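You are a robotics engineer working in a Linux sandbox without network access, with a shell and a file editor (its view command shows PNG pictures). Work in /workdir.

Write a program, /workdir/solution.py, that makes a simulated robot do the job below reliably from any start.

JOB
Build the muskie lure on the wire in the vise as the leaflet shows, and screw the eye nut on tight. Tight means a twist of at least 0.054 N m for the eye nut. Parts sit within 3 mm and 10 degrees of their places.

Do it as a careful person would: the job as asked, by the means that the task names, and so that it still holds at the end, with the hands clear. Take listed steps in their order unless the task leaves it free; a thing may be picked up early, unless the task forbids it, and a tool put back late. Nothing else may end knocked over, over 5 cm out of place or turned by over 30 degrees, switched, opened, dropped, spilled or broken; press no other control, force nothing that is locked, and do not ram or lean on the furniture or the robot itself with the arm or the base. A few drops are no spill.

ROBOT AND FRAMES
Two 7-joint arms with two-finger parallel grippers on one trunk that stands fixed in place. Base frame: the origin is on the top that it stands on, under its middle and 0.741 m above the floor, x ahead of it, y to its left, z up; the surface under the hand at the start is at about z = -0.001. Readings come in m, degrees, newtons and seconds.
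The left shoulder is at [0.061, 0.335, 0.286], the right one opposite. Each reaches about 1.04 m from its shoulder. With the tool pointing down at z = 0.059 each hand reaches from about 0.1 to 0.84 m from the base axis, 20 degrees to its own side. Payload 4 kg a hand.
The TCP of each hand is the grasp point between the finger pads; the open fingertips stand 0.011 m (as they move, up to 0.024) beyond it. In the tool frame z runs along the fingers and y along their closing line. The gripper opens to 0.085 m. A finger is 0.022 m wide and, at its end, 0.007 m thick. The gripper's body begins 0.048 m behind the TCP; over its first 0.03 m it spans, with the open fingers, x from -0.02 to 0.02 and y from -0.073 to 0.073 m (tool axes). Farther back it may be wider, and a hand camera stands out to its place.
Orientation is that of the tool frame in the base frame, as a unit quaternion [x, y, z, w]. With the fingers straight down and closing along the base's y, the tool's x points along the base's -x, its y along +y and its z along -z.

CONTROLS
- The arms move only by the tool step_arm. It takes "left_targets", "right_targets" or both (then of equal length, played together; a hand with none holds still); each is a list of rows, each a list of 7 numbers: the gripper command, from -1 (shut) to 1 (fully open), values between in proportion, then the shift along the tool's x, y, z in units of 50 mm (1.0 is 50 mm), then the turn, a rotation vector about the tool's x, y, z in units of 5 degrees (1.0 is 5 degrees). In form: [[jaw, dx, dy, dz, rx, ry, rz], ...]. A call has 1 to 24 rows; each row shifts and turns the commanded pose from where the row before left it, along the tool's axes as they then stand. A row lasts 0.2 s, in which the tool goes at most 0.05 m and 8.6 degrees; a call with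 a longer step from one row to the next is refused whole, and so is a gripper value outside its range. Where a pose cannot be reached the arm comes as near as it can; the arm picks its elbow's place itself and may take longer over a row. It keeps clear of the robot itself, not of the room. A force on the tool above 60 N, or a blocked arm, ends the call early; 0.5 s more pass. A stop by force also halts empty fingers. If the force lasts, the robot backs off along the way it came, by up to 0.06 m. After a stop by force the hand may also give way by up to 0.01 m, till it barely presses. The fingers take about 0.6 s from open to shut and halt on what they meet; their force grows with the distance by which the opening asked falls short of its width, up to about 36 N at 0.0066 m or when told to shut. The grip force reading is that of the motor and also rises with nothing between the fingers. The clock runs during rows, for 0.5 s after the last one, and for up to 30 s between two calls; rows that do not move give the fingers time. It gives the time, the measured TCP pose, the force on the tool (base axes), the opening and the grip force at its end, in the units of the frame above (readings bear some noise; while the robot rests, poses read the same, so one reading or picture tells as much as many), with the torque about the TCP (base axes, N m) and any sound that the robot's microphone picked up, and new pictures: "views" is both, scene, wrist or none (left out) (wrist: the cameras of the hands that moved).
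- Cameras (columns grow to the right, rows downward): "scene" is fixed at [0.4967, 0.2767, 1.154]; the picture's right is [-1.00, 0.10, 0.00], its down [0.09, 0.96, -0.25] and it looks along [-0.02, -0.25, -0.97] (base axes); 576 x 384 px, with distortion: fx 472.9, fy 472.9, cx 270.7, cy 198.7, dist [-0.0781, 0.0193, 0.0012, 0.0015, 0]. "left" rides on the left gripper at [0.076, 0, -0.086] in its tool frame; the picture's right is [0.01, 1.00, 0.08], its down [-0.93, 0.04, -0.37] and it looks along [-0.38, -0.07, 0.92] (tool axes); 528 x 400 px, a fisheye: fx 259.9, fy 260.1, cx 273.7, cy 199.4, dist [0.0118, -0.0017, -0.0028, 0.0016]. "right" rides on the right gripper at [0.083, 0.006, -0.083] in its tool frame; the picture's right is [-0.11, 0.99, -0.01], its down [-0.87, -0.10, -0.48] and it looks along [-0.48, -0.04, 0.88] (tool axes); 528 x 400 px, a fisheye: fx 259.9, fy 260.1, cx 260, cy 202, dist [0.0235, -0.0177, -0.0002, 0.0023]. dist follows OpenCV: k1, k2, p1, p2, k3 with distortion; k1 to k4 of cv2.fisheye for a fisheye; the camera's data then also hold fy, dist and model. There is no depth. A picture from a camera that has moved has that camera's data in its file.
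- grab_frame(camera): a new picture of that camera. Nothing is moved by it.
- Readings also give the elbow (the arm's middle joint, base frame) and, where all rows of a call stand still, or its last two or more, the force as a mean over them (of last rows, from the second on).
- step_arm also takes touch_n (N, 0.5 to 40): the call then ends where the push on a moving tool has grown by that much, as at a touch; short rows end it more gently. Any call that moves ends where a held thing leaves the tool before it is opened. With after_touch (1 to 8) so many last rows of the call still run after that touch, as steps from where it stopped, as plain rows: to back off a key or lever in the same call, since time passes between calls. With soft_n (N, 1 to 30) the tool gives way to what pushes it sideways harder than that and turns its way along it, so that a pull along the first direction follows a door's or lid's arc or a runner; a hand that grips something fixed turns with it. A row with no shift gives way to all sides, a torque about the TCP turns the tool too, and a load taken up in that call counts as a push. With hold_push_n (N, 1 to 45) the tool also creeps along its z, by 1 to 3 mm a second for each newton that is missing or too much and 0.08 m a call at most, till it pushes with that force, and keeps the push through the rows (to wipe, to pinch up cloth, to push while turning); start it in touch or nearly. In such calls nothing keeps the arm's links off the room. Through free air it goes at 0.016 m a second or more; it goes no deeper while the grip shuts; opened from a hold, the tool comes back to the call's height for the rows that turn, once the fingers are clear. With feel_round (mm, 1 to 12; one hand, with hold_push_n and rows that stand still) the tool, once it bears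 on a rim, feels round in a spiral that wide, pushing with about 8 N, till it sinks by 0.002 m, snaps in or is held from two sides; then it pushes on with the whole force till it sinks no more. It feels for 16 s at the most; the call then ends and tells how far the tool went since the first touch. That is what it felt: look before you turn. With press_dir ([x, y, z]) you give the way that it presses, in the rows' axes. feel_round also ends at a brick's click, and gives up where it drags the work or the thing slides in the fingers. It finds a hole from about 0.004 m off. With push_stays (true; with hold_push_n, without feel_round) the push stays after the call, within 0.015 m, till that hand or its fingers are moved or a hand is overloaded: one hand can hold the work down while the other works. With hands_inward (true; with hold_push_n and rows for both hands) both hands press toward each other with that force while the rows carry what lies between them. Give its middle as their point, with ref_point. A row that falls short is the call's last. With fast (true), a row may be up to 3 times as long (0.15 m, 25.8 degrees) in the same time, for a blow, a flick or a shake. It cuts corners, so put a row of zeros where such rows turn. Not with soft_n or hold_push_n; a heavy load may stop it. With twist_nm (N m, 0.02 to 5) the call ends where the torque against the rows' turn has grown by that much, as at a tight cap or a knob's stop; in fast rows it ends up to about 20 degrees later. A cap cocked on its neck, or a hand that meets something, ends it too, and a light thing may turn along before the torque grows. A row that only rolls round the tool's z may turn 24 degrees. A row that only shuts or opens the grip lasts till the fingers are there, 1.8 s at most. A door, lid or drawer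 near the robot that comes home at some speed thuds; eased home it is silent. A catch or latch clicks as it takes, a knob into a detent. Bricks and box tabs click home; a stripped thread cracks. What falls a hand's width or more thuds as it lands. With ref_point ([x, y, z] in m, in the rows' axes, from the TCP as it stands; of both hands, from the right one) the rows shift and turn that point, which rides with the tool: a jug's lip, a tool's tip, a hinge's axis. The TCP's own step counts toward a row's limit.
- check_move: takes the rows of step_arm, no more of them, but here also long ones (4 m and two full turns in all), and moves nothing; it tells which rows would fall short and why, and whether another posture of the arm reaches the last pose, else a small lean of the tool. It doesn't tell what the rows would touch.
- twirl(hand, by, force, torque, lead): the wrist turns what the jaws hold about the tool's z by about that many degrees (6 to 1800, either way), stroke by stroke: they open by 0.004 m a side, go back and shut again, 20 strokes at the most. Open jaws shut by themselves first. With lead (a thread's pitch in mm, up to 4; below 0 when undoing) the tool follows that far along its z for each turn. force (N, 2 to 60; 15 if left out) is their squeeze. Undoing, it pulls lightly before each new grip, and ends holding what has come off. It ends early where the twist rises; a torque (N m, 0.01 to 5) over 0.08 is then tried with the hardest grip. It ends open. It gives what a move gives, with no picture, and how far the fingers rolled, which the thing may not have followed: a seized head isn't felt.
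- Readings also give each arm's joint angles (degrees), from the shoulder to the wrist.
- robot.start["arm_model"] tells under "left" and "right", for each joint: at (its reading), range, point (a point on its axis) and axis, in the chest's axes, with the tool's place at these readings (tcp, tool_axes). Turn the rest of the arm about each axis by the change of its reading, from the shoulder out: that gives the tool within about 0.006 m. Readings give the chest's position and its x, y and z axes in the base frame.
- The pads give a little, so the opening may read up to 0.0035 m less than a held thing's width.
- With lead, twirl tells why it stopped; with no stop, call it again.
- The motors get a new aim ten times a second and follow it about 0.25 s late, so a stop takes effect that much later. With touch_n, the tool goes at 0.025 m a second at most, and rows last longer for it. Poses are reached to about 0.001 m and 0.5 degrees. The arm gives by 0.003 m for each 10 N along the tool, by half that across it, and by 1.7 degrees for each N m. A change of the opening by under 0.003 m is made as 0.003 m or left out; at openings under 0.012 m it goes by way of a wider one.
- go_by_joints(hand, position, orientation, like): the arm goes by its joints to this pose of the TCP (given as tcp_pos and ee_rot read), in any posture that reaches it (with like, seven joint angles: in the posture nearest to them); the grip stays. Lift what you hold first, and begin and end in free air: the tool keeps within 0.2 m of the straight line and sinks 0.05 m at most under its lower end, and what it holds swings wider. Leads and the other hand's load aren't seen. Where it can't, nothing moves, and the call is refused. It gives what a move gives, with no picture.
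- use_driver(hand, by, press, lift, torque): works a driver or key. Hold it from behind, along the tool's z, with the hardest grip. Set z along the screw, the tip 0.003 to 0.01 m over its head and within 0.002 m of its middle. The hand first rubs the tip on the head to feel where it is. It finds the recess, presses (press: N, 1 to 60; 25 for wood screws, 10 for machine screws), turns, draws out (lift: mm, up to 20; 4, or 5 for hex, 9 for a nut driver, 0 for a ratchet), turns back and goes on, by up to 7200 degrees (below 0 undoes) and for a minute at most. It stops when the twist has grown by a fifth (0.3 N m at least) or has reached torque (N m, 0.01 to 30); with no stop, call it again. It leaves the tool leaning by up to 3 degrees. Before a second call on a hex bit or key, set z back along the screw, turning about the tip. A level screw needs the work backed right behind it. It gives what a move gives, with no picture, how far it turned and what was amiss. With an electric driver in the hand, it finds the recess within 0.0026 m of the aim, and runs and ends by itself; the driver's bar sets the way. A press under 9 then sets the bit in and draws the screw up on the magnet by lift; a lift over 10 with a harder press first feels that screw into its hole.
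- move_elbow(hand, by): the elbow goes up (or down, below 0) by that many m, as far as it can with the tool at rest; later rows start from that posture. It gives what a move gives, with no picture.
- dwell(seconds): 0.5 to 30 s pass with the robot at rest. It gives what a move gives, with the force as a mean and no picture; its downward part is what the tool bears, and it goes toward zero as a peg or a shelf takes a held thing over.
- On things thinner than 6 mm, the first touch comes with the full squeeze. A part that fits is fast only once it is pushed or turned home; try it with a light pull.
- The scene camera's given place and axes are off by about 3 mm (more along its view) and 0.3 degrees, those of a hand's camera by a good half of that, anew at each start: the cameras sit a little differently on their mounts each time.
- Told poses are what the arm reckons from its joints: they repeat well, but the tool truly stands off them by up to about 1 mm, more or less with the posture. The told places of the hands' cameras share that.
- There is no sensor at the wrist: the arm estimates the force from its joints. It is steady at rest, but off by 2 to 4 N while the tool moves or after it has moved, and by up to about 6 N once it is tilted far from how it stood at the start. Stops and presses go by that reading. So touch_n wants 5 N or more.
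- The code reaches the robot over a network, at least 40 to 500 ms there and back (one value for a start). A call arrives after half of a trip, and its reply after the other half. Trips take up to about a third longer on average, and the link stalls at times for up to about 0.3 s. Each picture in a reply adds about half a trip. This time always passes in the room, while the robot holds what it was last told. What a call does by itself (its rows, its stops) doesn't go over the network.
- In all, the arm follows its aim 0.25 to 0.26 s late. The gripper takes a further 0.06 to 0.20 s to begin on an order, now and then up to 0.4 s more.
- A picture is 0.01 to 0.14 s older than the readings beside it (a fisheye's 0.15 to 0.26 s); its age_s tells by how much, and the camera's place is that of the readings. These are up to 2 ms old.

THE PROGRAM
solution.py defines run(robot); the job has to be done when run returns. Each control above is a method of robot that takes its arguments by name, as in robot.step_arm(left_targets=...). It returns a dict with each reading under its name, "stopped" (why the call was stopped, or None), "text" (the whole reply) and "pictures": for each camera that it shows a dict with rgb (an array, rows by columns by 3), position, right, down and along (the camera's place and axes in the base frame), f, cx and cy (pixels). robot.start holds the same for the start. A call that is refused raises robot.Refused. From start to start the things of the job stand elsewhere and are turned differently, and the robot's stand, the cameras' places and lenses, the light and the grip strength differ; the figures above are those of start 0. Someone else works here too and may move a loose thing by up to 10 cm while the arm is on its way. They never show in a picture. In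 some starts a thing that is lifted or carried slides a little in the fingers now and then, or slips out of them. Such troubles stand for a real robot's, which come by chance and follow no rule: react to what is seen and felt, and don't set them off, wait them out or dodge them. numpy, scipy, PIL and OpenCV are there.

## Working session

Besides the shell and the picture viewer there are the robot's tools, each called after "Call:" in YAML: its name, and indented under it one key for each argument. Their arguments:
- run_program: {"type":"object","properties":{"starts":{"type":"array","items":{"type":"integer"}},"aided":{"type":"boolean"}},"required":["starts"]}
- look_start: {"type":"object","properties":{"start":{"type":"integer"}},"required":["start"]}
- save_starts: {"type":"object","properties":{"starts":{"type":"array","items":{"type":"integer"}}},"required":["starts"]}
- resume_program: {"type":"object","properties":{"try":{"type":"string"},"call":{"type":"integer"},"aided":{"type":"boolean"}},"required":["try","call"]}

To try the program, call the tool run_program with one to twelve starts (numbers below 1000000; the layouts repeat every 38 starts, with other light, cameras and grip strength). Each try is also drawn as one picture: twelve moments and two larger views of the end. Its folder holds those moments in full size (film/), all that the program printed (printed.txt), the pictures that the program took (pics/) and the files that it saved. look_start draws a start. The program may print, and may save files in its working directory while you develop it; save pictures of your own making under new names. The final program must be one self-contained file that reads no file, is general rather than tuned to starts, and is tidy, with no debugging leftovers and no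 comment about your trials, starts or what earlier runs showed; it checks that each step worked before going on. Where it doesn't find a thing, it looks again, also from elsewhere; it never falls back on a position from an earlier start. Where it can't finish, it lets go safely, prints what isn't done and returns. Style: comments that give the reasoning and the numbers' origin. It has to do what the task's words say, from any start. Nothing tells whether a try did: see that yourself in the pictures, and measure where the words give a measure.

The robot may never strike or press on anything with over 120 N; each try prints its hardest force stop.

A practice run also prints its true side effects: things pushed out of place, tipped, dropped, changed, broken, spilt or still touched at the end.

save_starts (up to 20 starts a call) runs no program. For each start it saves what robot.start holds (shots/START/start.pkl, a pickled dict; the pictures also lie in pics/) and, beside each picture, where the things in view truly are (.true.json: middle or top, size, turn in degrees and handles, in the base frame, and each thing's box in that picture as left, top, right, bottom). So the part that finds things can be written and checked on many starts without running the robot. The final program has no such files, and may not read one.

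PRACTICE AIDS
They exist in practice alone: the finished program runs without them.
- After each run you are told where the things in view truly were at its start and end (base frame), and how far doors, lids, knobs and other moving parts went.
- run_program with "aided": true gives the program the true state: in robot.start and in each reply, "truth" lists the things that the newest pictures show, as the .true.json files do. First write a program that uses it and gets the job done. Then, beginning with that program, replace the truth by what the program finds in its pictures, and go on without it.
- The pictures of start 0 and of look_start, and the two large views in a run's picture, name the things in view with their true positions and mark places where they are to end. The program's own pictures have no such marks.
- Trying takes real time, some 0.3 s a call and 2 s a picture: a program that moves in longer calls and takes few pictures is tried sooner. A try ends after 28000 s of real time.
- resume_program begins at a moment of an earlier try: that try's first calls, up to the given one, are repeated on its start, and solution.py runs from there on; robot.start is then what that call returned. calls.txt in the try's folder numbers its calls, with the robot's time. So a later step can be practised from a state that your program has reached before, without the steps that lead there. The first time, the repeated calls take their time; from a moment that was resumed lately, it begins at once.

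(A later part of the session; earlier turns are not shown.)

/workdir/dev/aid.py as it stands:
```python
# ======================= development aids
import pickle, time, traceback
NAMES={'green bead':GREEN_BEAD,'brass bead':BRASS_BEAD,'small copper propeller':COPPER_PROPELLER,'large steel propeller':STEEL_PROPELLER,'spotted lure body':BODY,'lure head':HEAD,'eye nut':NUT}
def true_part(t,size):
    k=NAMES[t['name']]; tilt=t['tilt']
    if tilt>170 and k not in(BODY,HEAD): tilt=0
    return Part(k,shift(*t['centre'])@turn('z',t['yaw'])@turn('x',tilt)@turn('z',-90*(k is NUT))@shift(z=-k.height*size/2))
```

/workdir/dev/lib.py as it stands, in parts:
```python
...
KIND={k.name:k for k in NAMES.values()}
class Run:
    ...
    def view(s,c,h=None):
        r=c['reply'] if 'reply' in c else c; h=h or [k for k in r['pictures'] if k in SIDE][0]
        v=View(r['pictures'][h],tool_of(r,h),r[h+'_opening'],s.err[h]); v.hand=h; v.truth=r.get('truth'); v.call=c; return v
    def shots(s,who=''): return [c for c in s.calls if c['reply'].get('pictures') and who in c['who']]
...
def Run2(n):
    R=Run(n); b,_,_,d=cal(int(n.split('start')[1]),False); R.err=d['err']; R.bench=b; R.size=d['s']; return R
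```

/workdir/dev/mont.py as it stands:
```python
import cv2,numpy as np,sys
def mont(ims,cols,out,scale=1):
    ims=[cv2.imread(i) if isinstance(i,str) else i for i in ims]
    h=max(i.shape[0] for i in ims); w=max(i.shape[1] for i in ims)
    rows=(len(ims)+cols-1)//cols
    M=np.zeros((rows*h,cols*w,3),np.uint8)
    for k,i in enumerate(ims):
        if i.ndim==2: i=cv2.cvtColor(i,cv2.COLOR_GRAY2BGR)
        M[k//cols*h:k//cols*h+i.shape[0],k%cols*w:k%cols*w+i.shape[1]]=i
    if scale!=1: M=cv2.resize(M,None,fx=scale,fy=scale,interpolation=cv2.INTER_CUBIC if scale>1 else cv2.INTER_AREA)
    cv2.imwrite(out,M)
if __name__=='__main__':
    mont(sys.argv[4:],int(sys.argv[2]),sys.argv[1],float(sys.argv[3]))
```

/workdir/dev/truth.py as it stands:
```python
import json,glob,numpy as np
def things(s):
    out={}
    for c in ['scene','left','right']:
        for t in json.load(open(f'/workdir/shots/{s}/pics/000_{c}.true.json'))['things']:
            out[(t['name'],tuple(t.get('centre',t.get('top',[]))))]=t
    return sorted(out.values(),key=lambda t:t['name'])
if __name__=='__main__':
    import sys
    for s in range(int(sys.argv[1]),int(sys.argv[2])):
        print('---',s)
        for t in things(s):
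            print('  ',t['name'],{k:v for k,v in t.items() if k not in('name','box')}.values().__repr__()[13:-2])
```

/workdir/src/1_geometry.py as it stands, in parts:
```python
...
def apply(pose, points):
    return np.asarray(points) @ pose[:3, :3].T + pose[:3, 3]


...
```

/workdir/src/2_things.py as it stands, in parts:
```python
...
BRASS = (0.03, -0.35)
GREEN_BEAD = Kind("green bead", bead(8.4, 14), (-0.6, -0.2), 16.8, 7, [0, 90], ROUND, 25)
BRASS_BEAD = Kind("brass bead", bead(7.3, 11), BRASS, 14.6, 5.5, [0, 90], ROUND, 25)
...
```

View /workdir/view/a.png

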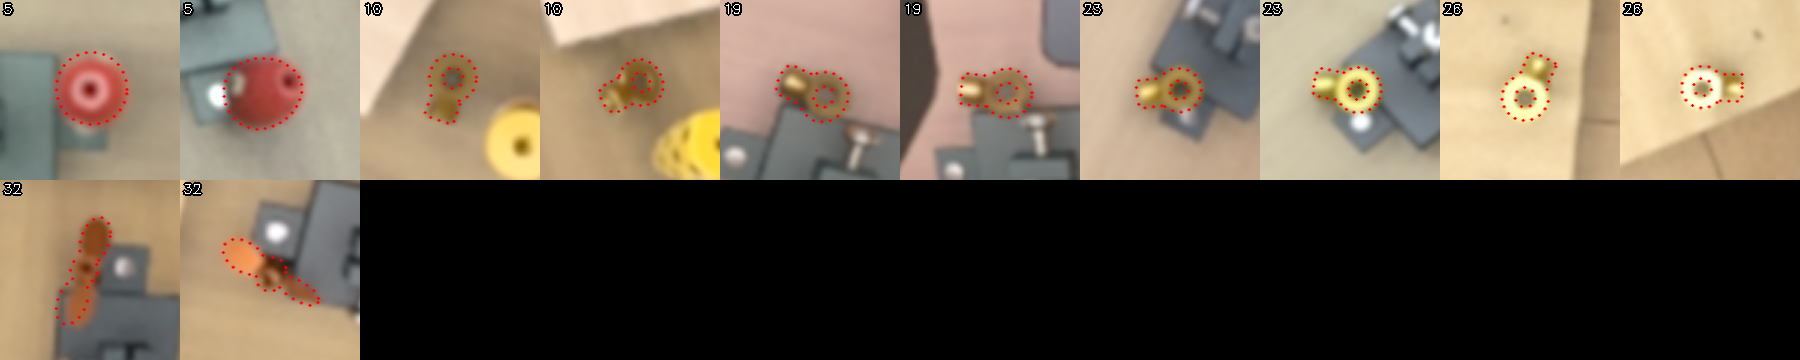

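```bash
cd /workdir/dev; sed -i 's/bead(8.4, 14), (-0.6, -0.2)/bead(8.4, 14), (-0.6, -0.05)/' ../src/2_things.py; cat > h1.py <<'E'
exec(open('lib.py').read())
for n in (0,1,2,3,7,8):
    R=Run2('021_start%d'%n); print('--',n); last=None
    for c in R.shots():
        if not c['held'] or 'look_' in c['who']: continue
        v=R.view(c); name,hp=c['held'][v.hand]; k=KIND[name]
        if (name,c['who'])==last: continue
        last=name,c['who']; P=v.tool@hp; mid=apply(P,(0,0,k.height*R.size/2))
        T=[t for t in v.truth if NAMES.get(t['name']) is k]
        if not T: print(name,'unseen'); continue
        t=min(T,key=lambda t:norm(t['centre']-mid)); d=(t['centre']-mid)@v.tool[:3,:3]*1e3
        if 'find' not in c['who']: print('%s w%.1f'%(name[:3],v.opening*1e3-k.width*R.size),'(%.1f %.1f %.1f)'%tuple(d),end='')
        else: print('>(%.1f %.1f %.1f)t%d'%(*d,t['tilt']),end=' | ')
    print()
E
python3 h1.py
```

```text
-- 0
red w-0.4 (-0.3 0.1 -0.3)gre w0.0 (0.4 0.3 0.1)>(0.2 0.4 0.0)t0 | cop w0.5 (-0.3 0.3 0.1)>(-0.6 -0.0 -0.6)t0 | bra w-0.3 (-0.5 -0.1 0.4)>(0.3 0.6 0.3)t0 | spo w-0.1 (-0.3 -0.2 0.3)>(-0.9 -0.1 -0.2)t1 | bra w0.2 (0.3 0.0 0.3)>(-0.5 -0.2 -0.1)t0 | red w-0.1 (-0.7 0.3 0.1)>(-0.5 -0.1 0.6)t0 | ste w0.5 (0.6 0.6 0.0)>(0.1 0.5 -0.1)t0 | eye w-0.2 (-0.5 -0.1 0.3)>(0.2 -0.4 0.9)t2 | 
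-- 1
gre w-0.3 (-0.4 0.6 0.6)>(0.0 0.2 0.2)t0 | cop w0.3 (-0.0 -0.6 0.6)>(0.4 -0.5 0.2)t1 | bra w0.1 (0.3 -0.7 -0.4)>(-0.4 -0.4 -0.5)t0 | spo w-0.3 (-0.0 -0.8 0.4)>(1.0 0.0 -0.1)t1 | red w0.2 (-0.2 -0.2 0.3)>(0.1 -0.2 0.5)t0 | ste w0.3 (-0.4 0.7 0.4)>(-0.2 0.3 -0.5)t1 | eye w-0.3 (-0.5 -1.2 -2.4)>(0.2 0.5 1.2)t2 | 
-- 2
gre w-0.2 (0.4 0.3 -0.2)>(-0.2 0.0 -0.3)t0 | cop w0.2 (-0.4 -0.3 -0.6)>(-0.1 -0.6 -0.8)t0 | bra w-0.0 (-0.2 -0.2 0.1)>(-0.6 -0.2 0.4)t0 | spo w-0.5 (0.5 0.1 0.4)>(0.5 -0.2 0.0)t1 | bra w-0.0 (-0.2 -0.5 0.0)>(-0.7 -0.5 -0.1)t0 | red w-0.5 (0.6 0.2 0.2)>(0.1 -0.4 0.1)t0 | ste w0.2 (0.1 -0.1 0.0)>(-0.1 0.2 -0.7)t0 | eye w-0.1 (0.1 -0.3 -0.0)>(0.9 -0.2 0.3)t2 | 
-- 3
gre w-0.2 (-0.0 0.0 0.3)>(-0.4 0.2 0.3)t0 | cop w0.2 (-0.8 -0.1 -0.5)>(-0.6 0.3 0.1)t1 | bra w-0.0 (0.2 0.8 -0.7)>(0.2 -0.1 -0.4)t0 | spo w-0.6 (0.1 0.4 0.5)>(-0.9 -0.2 -0.0)t1 | bra w0.2 (-0.1 -0.2 0.6)>(0.4 -0.9 0.7)t0 | red w-0.1 (0.9 -0.5 -0.4)>(0.7 -0.5 0.2)t0 | ste w0.2 (0.4 0.2 0.6)>(0.4 0.0 0.5)t0 | eye w0.1 (0.4 0.5 -0.2)>(0.0 0.1 -0.7)t0 | 
-- 7
gre w-0.2 (0.4 -0.7 0.2)>(0.1 -0.9 -0.7)t0 | cop w0.2 (0.9 0.5 -0.7)>(0.8 -0.6 0.5)t0 | bra w0.3 (-0.4 -0.8 -1.5)>(-0.4 -0.7 -0.7)t0 | spo w-0.1 (0.5 -0.7 -0.2)>(0.6 -0.0 -0.0)t1 | bra w0.3 (0.0 -0.3 0.2)>(-0.5 0.6 0.7)t0 | red w-0.1 (0.1 0.4 1.0)>(0.2 0.2 0.5)t0 | ste w0.2 (-0.8 0.6 0.1)>(-0.4 0.4 0.5)t0 | eye w-0.2 (0.3 0.7 0.3)>(1.0 1.3 1.1)t2 | 
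-- 8
gre w-0.4 (-0.8 -0.2 -0.7)>(-0.5 -0.2 -0.5)t0 | cop w0.4 (1.5 -0.2 0.7)>(-0.4 -0.7 0.0)t1 | bra w-0.2 (0.7 -0.3 0.1)>(0.5 -0.2 0.4)t0 | spo w-0.0 (0.1 0.6 -0.3)>(0.6 0.2 0.1)t1 | bra w0.3 (0.7 0.4 0.6)>(0.6 0.3 0.0)t0 | red w-0.4 (0.3 0.0 0.6)>(0.4 0.2 0.4)t0 | ste w0.4 (-0.2 0.1 0.6)>(-0.6 -0.0 -0.1)t0 | eye w-0.0 (-0.4 -0.1 -0.7)>(-0.2 -0.1 -0.6)t2 | 
```

```bash
cd /workdir && ls -la . src dev && wc -l src/* && cat dev/build.sh
```

```text
.:
total 112
drwxr-xr-x  9 agent agent  4096 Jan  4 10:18 .
drwxr-xr-x 22 root  root   4096 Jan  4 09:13 ..
drwxr-xr-x  3 agent agent  4096 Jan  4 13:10 dev
drwxr-xr-x  2 agent agent  4096 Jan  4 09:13 pics
drwxr-xr-x 64 agent agent  4096 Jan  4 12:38 runs
drwxr-xr-x 42 agent agent  4096 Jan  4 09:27 shots
-rw-r--r--  1 agent agent 65539 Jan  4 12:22 solution.py
drwxr-xr-x  2 agent agent  4096 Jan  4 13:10 src
drwxr-xr-x  3 agent agent  4096 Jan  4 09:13 start0
drwxr-xr-x  2 agent agent  4096 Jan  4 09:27 view

dev:
total 256
drwxr-xr-x 3 agent agent  4096 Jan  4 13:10 .
drwxr-xr-x 9 agent agent  4096 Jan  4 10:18 ..
-rw-r--r-- 1 agent agent   482 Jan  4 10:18 a1.py
-rw-r--r-- 1 agent agent  1749 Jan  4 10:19 a2.py
-rw-r--r-- 1 agent agent   806 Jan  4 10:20 a3.py
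-rw-r--r-- 1 agent agent   848 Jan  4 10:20 a4.py
-rw-r--r-- 1 agent agent  1045 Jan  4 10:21 a5.py
-rw-r--r-- 1 agent agent  1668 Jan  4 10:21 a6.py
-rw-r--r-- 1 agent agent   748 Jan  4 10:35 a7.py
-rw-r--r-- 1 agent agent   502 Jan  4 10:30 aid.py
-rw-r--r-- 1 agent agent  2141 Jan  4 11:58 aided1.py
-rw-r--r-- 1 agent agent  4774 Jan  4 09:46 base0.py
-rw-r--r-- 1 agent agent 39450 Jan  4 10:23 benches.pkl
-rwxr-xr-x 1 agent agent   111 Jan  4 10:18 build.sh
-rw-r--r-- 1 agent agent  1318 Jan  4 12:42 c1.py
-rw-r--r-- 1 agent agent   674 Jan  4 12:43 c2.py
-rw-r--r-- 1 agent agent   575 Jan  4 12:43 c3.py
drwxr-xr-x 2 agent agent  4096 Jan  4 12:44 cal
-rw-r--r-- 1 agent agent  2316 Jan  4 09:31 cam.py
-rw-r--r-- 1 agent agent  1760 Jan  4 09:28 e1.py
-rw-r--r-- 1 agent agent  1919 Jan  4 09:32 e2.py
-rw-r--r-- 1 agent agent  1862 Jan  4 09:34 e3.py
-rw-r--r-- 1 agent agent  1558 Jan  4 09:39 e4.py
-rw-r--r-- 1 agent agent  1239 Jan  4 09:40 e5.py
-rw-r--r-- 1 agent agent  1137 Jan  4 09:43 e6.py
-rw-r--r-- 1 agent agent   447 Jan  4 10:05 e7.py
-rw-r--r-- 1 agent agent   537 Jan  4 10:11 e8.py
-rw-r--r-- 1 agent agent   942 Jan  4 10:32 f2.py
-rw-r--r-- 1 agent agent  5450 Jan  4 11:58 fake.out
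-rw-r--r-- 1 agent agent  5228 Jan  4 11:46 fake.py
-rw-r--r-- 1 agent agent   555 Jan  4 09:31 grid.py
-rw-r--r-- 1 agent agent   779 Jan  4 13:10 h1.py
-rw-r--r-- 1 agent agent  1935 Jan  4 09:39 kin.py
-rw-r--r-- 1 agent agent   200 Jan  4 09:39 last.sh
-rw-r--r-- 1 agent agent  5274 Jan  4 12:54 lib.py
-rw-r--r-- 1 agent agent   666 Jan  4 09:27 mont.py
-rw-r--r-- 1 agent agent   513 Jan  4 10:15 orth.py
-rw-r--r-- 1 agent agent   675 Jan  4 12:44 p1.py
-rw-r--r-- 1 agent agent  1622 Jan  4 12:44 p2.py
-rw-r--r-- 1 agent agent  1456 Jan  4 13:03 p3.py
-rw-r--r-- 1 agent agent   823 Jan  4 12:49 p4.py
-rw-r--r-- 1 agent agent  2131 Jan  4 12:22 rec.py
-rw-r--r-- 1 agent agent  5829 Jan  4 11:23 st.py
-rw-r--r-- 1 agent agent  1539 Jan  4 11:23 state.py
-rw-r--r-- 1 agent agent   592 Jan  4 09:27 t2.py
-rw-r--r-- 1 agent agent   461 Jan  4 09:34 t3.py
-rw-r--r-- 1 agent agent   569 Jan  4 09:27 truth.py
-rw-r--r-- 1 agent agent  1402 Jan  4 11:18 x1.py
-rw-r--r-- 1 agent agent  1660 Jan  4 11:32 x2.py
-rw-r--r-- 1 agent agent   809 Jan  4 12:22 x3.py

src:
total 92
drwxr-xr-x 2 agent agent  4096 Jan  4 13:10 .
drwxr-xr-x 9 agent agent  4096 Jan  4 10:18 ..
-rw-r--r-- 1 agent agent  9374 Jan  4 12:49 1_geometry.py
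-rw-r--r-- 1 agent agent  4749 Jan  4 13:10 2_things.py
-rw-r--r-- 1 agent agent 11070 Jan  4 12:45 3_vision.py
-rw-r--r-- 1 agent agent  8651 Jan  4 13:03 4_bench.py
-rw-r--r-- 1 agent agent  6977 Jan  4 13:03 5_parts.py
-rw-r--r-- 1 agent agent 10583 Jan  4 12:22 6_arm.py
-rw-r--r-- 1 agent agent 20057 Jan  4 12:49 7_job.py
  212 src/1_geometry.py
  102 src/2_things.py
  208 src/3_vision.py
  149 src/4_bench.py
  126 src/5_parts.py
  217 src/6_arm.py
  394 src/7_job.py
 1408 total
#!/bin/sh
# usage: build.sh [extra files]  -> solution.py
cd /workdir && cat src/[0-9]_*.py "$@" > solution.py
```

```bash
cd /workdir && cat src/1_geometry.py src/2_things.py
```

```text
"""Build the muskie lure on the wire in the vise and screw the eye nut on tight."""
import itertools
from dataclasses import dataclass
from functools import cached_property
from typing import NamedTuple

import cv2
import numpy as np
from numpy.linalg import inv, norm
from scipy.spatial.transform import Rotation

MM = 0.001
UP = np.array([0.0, 0.0, 1.0])


class Trouble(Exception):
    """A step did not work; the message says what was seen or felt."""


# ---------------------------------------------------------------- geometry
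# Poses are 4 x 4 matrices, lengths are metres and angles degrees.

def frame(place=(0, 0, 0), axes=np.eye(3)):
    pose = np.eye(4)
    pose[:3, :3], pose[:3, 3] = axes, place
    return pose


def shift(x=0.0, y=0.0, z=0.0):
    return frame((x, y, z))


def turn(axis, degrees):
    """A turn about "x", "y" or "z"; an array of angles gives a stack of poses."""
    i, j = {"x": (1, 2), "y": (2, 0), "z": (0, 1)}[axis]
    cos, sin = np.cos(np.radians(degrees)), np.sin(np.radians(degrees))
    pose = np.zeros(np.shape(degrees) + (4, 4)) + np.eye(4)
    pose[..., i, i], pose[..., j, j], pose[..., j, i], pose[..., i, j] = cos, cos, sin, -sin
    return pose


def apply(pose, points):
    return np.asarray(points) @ pose[:3, :3].T + pose[:3, 3]


def unit(vectors):
    return vectors / (norm(vectors, axis=-1, keepdims=True) + 1e-12)


def turn_between(first, second):
    """Rotation vector in degrees from one pose to another, in the first one's axes."""
    return Rotation.from_matrix(first[:3, :3].T @ second[:3, :3]).as_rotvec(degrees=True)


def bearing(vector):
    return np.degrees(np.arctan2(vector[1], vector[0]))


def lean_of(pose):
    return np.degrees(np.arccos(np.clip(pose[2, 2], -1, 1)))


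def pointing(heading, tilt):
    """Tool axes with a level closing line: the camera is on the side of `heading`, and
    the fingers swing from straight down towards that side by `tilt`."""
    return turn("z", heading) @ turn("x", 180) @ turn("y", tilt)


def box(x, y, z):
    """The matrix that maps the cube [-1, 1]^3 onto a box. Each span is in millimetres,
    either (from, to) or a half width."""
    spans = MM * np.array([(-s, s) if np.isscalar(s) else s for s in (x, y, z)], float)
    return frame(spans.mean(axis=1), np.diag(np.ptp(spans, axis=1) / 2))


def beam(start, end, half_width):
    """A box of square section from one point to another."""
    along = np.subtract(end, start)
    across = unit(np.cross(along, (0.01, 0, 1)))
    axes = [half_width * across, half_width * np.cross(unit(along), across), along / 2]
    return frame(np.add(start, end) / 2, np.transpose(axes))


def grown(boxes, margin):
    boxes = np.array(boxes)
    boxes[..., :3, :3] *= 1 + margin / norm(boxes[..., :3, :3], axis=-2, keepdims=True)
    return boxes


def corners(one_box):
    return apply(one_box, list(itertools.product((-1, 1), repeat=3)))


def gap(first, second):
    """Least clearance between two sets of boxes by the separating axis test: never more
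    than the true distance, and negative where they overlap."""
    edges_a, edges_b = first[:, :3, :3].swapaxes(1, 2), second[:, :3, :3].swapaxes(1, 2)
    apart = first[:, None, :3, 3] - second[None, :, :3, 3]
    # A ball round each first box rules most pairs out cheaply; gaps over 5 cm never matter.
    outside = abs(np.einsum("abk,bjk->abj", apart, unit(edges_b))) - norm(edges_b, axis=-1)
    rough = norm(np.maximum(outside, 0), axis=-1) - norm(edges_a, axis=(1, 2))[:, None]
    i, j = np.nonzero(rough < 0.05)
    a, b = edges_a[i], edges_b[j]
    crossed = np.cross(unit(a)[:, :, None], unit(b)[:, None]).reshape(-1, 9, 3) + 1e-7
    axes = unit(np.concatenate([a, b, crossed], axis=1))
    reach = abs(axes @ np.concatenate([a, b], axis=1).swapaxes(1, 2)).sum(axis=-1)
    return (abs(axes @ apart[i, j, :, None])[..., 0] - reach).max(axis=-1).min(initial=0.05)


def hidden(points, eye, boxes):
    """Whether a box lies on the line from the eye to each point."""
    behind = False
    for to_cube in inv(boxes):
        start = apply(to_cube, eye)
        way = apply(to_cube, points) - start + 1e-9
        enter, leave = (-np.sign(way) - start) / way, (np.sign(way) - start) / way
        behind = behind | (enter.max(axis=-1, initial=0) < leave.min(axis=-1, initial=1))
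    return behind


# ---------------------------------------------------------------- the robot's shape
# The chain of robot.start["arm_model"] in closed form: the joints turn alternately about
# z and y, and the two arms mirror each other.
SIDE = {"left": 1, "right": -1}
JOINT_SIGNS = {"left": np.array([-1, 1, 1, 1, 1, 1, 1]), "right": np.array([1, 1, -1, 1, -1, 1, -1])}
JOINT_LOW = np.array([-175, -126, -175, 2, -175, -117, -175])
JOINT_HIGH = np.array([175, 126, 175, 145, 175, 117, 175])
SHOULDER = {hand: np.array([0.06, 0.33 * side, 0.2859]) for hand, side in SIDE.items()}
UPPER_ARM, FOREARM, WRIST_TO_TCP = 0.42076, 0.31436, 0.3096
SHOULDER_OFFSET, ELBOW_OFFSET = 0.01175, 0.01275


def forward(hand, joints):
    """The tool's pose and the places of the elbow and the wrist."""
    q, side = joints * JOINT_SIGNS[hand], SIDE[hand]
    about_z, about_y = turn("z", q + [0, 0, 0, 0, 0, 0, 180]), turn("y", q)
    elbow = (frame(SHOULDER[hand]) @ about_z[0] @ about_y[1]
             @ shift(0, side * SHOULDER_OFFSET, UPPER_ARM) @ about_z[2])
    wrist = elbow @ about_y[3] @ shift(0, -side * ELBOW_OFFSET, FOREARM)
    tool = wrist @ about_z[4] @ about_y[5] @ about_z[6] @ shift(z=WRIST_TO_TCP)
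    return tool, elbow[:3, 3], wrist[:3, 3]


def postures(hand, tool, swivels=(0, 15, -15, 35, -35, 60, -60)):
    """Joint angles that reach a pose, one row for each swivel of the upper arm away from
    the wrist's bearing and each bend of the wrist; rows out of reach hold NaN."""
    side = SIDE[hand]
    wrist = apply(tool, (0, 0, -WRIST_TO_TCP)) - SHOULDER[hand]
    q1 = bearing(wrist) + np.repeat(swivels, 2)
    bend = np.tile((1, -1), len(swivels))
    v = wrist @ turn("z", q1)[:, :3, :3] - (0, side * SHOULDER_OFFSET, 0)
    square = (v ** 2).sum(axis=1) + UPPER_ARM ** 2 - FOREARM ** 2 - ELBOW_OFFSET ** 2
    with np.errstate(invalid="ignore"):
        q2 = np.degrees(np.arctan2(v[:, 0], v[:, 2])
                        - np.arccos(square / (2 * UPPER_ARM * np.hypot(v[:, 0], v[:, 2]))))
        u = np.einsum("ni,nij->nj", v, turn("y", q2)[:, :3, :3]) - (0, 0, UPPER_ARM)
        q4 = np.degrees(np.arccos(u[:, 2] / FOREARM))
    q3 = np.degrees(np.arctan2(u[:, 1], u[:, 0])
                    + np.arctan2(side * ELBOW_OFFSET, FOREARM * np.sin(np.radians(q4))))
    m = (turn("z", q1) @ turn("y", q2) @ turn("z", q3) @ turn("y", q4)).swapaxes(1, 2) @ tool
    q5 = np.degrees(np.arctan2(bend * m[:, 1, 2], bend * m[:, 0, 2]))
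    q6 = bend * np.degrees(np.arccos(np.clip(m[:, 2, 2], -1, 1)))
    q7 = np.degrees(np.arctan2(bend * m[:, 2, 1], -bend * m[:, 2, 0])) - 180
    return (np.stack([q1, q2, q3, q4, q5, q6, q7], axis=1) * JOINT_SIGNS[hand] + 180) % 360 - 180


def joint_room(joints):
    """Degrees to the nearest joint limit or to a straight wrist, where rows follow badly."""
    room = np.minimum(joints - JOINT_LOW, JOINT_HIGH - joints).min(axis=-1)
    return np.nan_to_num(np.minimum(room, abs(joints[..., 5]) - 5), nan=-180)


def fingertip(opening):
    """How far the tips stand beyond the TCP: the linkage's arc from 11 mm open to 24 mm shut."""
    return 0.024 - 10 * (opening / 2 - 0.0063) ** 2


def finger_boxes(opening):
    """Two pads, then their backs, joints and knuckles, in the tool frame."""
    y, z = opening / 2 / MM, fingertip(opening) / MM
    finger = [box(11, (y, y + 7.5), (z - 37.5, z)),
              box(8, (y + 7, y + 14), (z - 40, z - 8)),
              box(20, (y + 1, y + 33), (z - 62, z - 38)),
              box(20, (6, 56 + 0.4 * y), (-78, z - 55))]
    return np.array([mirror @ piece for piece in finger for mirror in turn("z", [0, 180])])


# Palm, neck, body, plug, camera, its bracket and the wrist module, as the hands see each other.
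HAND_BOXES = np.array([box(20, 40, (-78, -48)), box(32, 40, (-100, -78)), box(38, 38, (-310, -100)),
                       box((-58, -30), 18, (-120, -81)), box((62, 104), 22, (-120, -76)),
                       box((36, 90), 20, (-137, -116)), box((0, 80), 46, (-172, -137))])
# The trunk's foot, bracket, pole and head, which the cameras show between the arms.
TRUNK_BOXES = np.array([box(52, 52, (0, 100)), box((-120, 72), 40, (100, 125)),
                        beam((0, 0, 0.11), (-0.2, 0, 0.99), 0.025), box((-280, -50), 130, (620, 950))])
COLUMN_BOXES = {hand: np.array([shift(*place[:2]) @ box(50, 50, (0, 350)),
                                shift(*place[:2]) @ box(62, 62, (-10, 8))])
                for hand, place in SHOULDER.items()}


def hand_boxes(opening):
    """The hand in the tool frame; all but the fingers' ends keeps a little extra room."""
    fingers = finger_boxes(opening)
    return np.vstack([fingers[:4], grown(fingers[4:], 1.5 * MM), grown(HAND_BOXES, 3 * MM)])


def link_boxes(hand, elbow, wrist):
    """Upper arm and forearm: tubes of 46 mm radius and a little play."""
    upper, fore = unit(elbow - SHOULDER[hand]), unit(wrist - elbow)
    return np.array([beam(SHOULDER[hand] + 0.12 * upper, elbow + 0.05 * upper, 0.052),
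                     beam(elbow - 0.03 * fore, wrist + 0.045 * fore, 0.052)])


# ---------------------------------------------------------------- the things' shapes
# Millimetres at nominal size, read off rectified close-ups. A shape is a list of groups of
# like colour; a group is a list of convex pieces, and a piece is a cloud of points.

def lathe(*profile):
    """Points of a body turned about z, from (radius, height) pairs."""
    around = np.radians(np.arange(0, 360, 15))
    return MM * np.array([(r * np.cos(a), r * np.sin(a), z) for r, z in profile for a in around])


SEAT_HEIGHT, WIRE_HEIGHT, WIRE_RADIUS = 43, 211, 1.5
VISE_BOXES = np.array([box(35, 30, (0, 10)), box(57, 12, (0, 7)),       # foot and bolted tabs
                       box(14, 12, (0, 31)), box(8, 33, (0, 28)),       # jaws and clamp screw
                       box(9, 7, (0, SEAT_HEIGHT))])                    # the wire's eye and stop
WIRE_BOX = box(WIRE_RADIUS, WIRE_RADIUS, (0, WIRE_HEIGHT))
VISE_TABS = box(57, 12, (0, 4))
VISE_SHAPE = [[corners(VISE_BOXES[0]), corners(VISE_TABS)],
              [lathe((6.5, SEAT_HEIGHT - 2), (6.5, SEAT_HEIGHT))]]
WIRE_SHAPE = [[lathe((WIRE_RADIUS, 100), (WIRE_RADIUS, WIRE_HEIGHT - 2), (0.6, WIRE_HEIGHT))]]
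BOARD_BOX = box(85, 75, (0, 14))
# One peg is tall; a board's outline does not tell its ends apart, so both may be.
PEG_BOXES = np.array([shift(MM * x, MM * y) @ box(1.5, 1.5, (0, 43 if x * y < 0 else 22))
                      for x in (-45, 45) for y in (-40, 40)])
LEAFLET_BOX = turn("x", 60) @ box(207, (0, 300), 1)   # origin: middle of its lower edge
LEAFLET_STAND = box(190, (75, 195), (0, 130))
BOARD_SHAPE, LEAFLET_SHAPE = [[corners(BOARD_BOX)]], [[corners(LEAFLET_BOX)]]


@dataclass(eq=False)
class Kind:
    """A kind of part. Its origin is the lower mouth of its bore, and z runs up the wire."""
    name: str
    shape: list
    tint: tuple         # log(red / green) and log(blue / green), less those of the table's wood
    width: float        # between the pads
    waist: float        # height at which the pads take it
    rests: list         # ways in which it can lie, as turns about y from upright
    across: tuple       # how much of a closing line along its x, y and z is left once the pads squeeze
    best_tilt: float    # of the tool, with the part upright

    @cached_property
    def points(self):
        return np.vstack(self.shape[0])

    @cached_property
    def height(self):
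        return self.points[:, 2].max()

    @cached_property
    def length(self):
        return np.ptp(self.points, axis=0).max()

    @cached_property
    def hull(self):
        return box(*np.transpose([self.points.min(axis=0), self.points.max(axis=0)]) / MM)

    @cached_property
    def is_flat(self):
        return self.across != ROUND


@dataclass(eq=False)
class Part:
    kind: Kind
    pose: np.ndarray

    @property
    def middle(self):
        return apply(self.pose, self.kind.height / 2 * UP)


def bead(radius, height):
    return [[lathe(*((radius * (1 - 0.24 * t * t), height * (1 + t) / 2) for t in np.linspace(-1, 1, 5)))]]


def propeller(reach, breadth):
    """A hub and two flat oval blades, pitched against each other."""
    oval = lathe((1, -0.4), (1, 0.4)) * ((reach - 4) / 2, breadth / 2, 1)
    blade = shift(MM * (reach + 4) / 2, 0, 6 * MM) @ turn("x", 25)
    return [[lathe((6, 0), (6, 12)), apply(blade, oval), apply(turn("z", 180) @ blade, oval)]]


ROUND = (1, 1, 0)
EYE = shift(z=20.5 * MM) @ turn("y", 90)
# At 25 degrees of tilt the wire passes between the palm and the camera, so a part can be led
# down it, and the camera looks into the bore. The tall body shows its foot only to an upright
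# tool. The nut lies flat, and the quarter turn is shared between taking it and setting it on.
BRASS = (0.03, -0.35)
GREEN_BEAD = Kind("green bead", bead(8.4, 14), (-0.6, -0.05), 16.8, 7, [0, 90], ROUND, 25)
BRASS_BEAD = Kind("brass bead", bead(7.3, 11), BRASS, 14.6, 5.5, [0, 90], ROUND, 25)
COPPER_PROPELLER = Kind("copper propeller", propeller(26, 14), (0.3, -0.2), 12, 6, [0], (0.4, 1, 0), 25)
STEEL_PROPELLER = Kind("steel propeller", propeller(38, 18), (-0.13, 0.1), 12, 6, [0], (0.4, 1, 0), 25)
BODY = Kind("spotted body", [[lathe((6, 0), (9.5, 15), (12.8, 35), (14.7, 55), (15, 70))]],
            (0, -0.8), 30, 62, [0, 83], ROUND, 0)
HEAD = Kind("red head", [[lathe((15, 0), (14.8, 7), (13, 16), (10, 24), (6, 30))]],
            (0.85, 0), 30, 6, [0, 104], ROUND, 15)
NUT = Kind("eye nut", [[lathe((7, 0), (7, 11)), apply(EYE, lathe((11, -2), (11, 2)))],
                       [apply(EYE, lathe((4.8, -0.1), (4.8, 0.1)))]], BRASS, 22, 20.5, [103], (0, 1, 0.9), -65)
# The leaflet's steps 2 to 8, from the bottom up; step 9 is the nut.
LURE = [GREEN_BEAD, COPPER_PROPELLER, BRASS_BEAD, BODY, BRASS_BEAD, HEAD, STEEL_PROPELLER]
```

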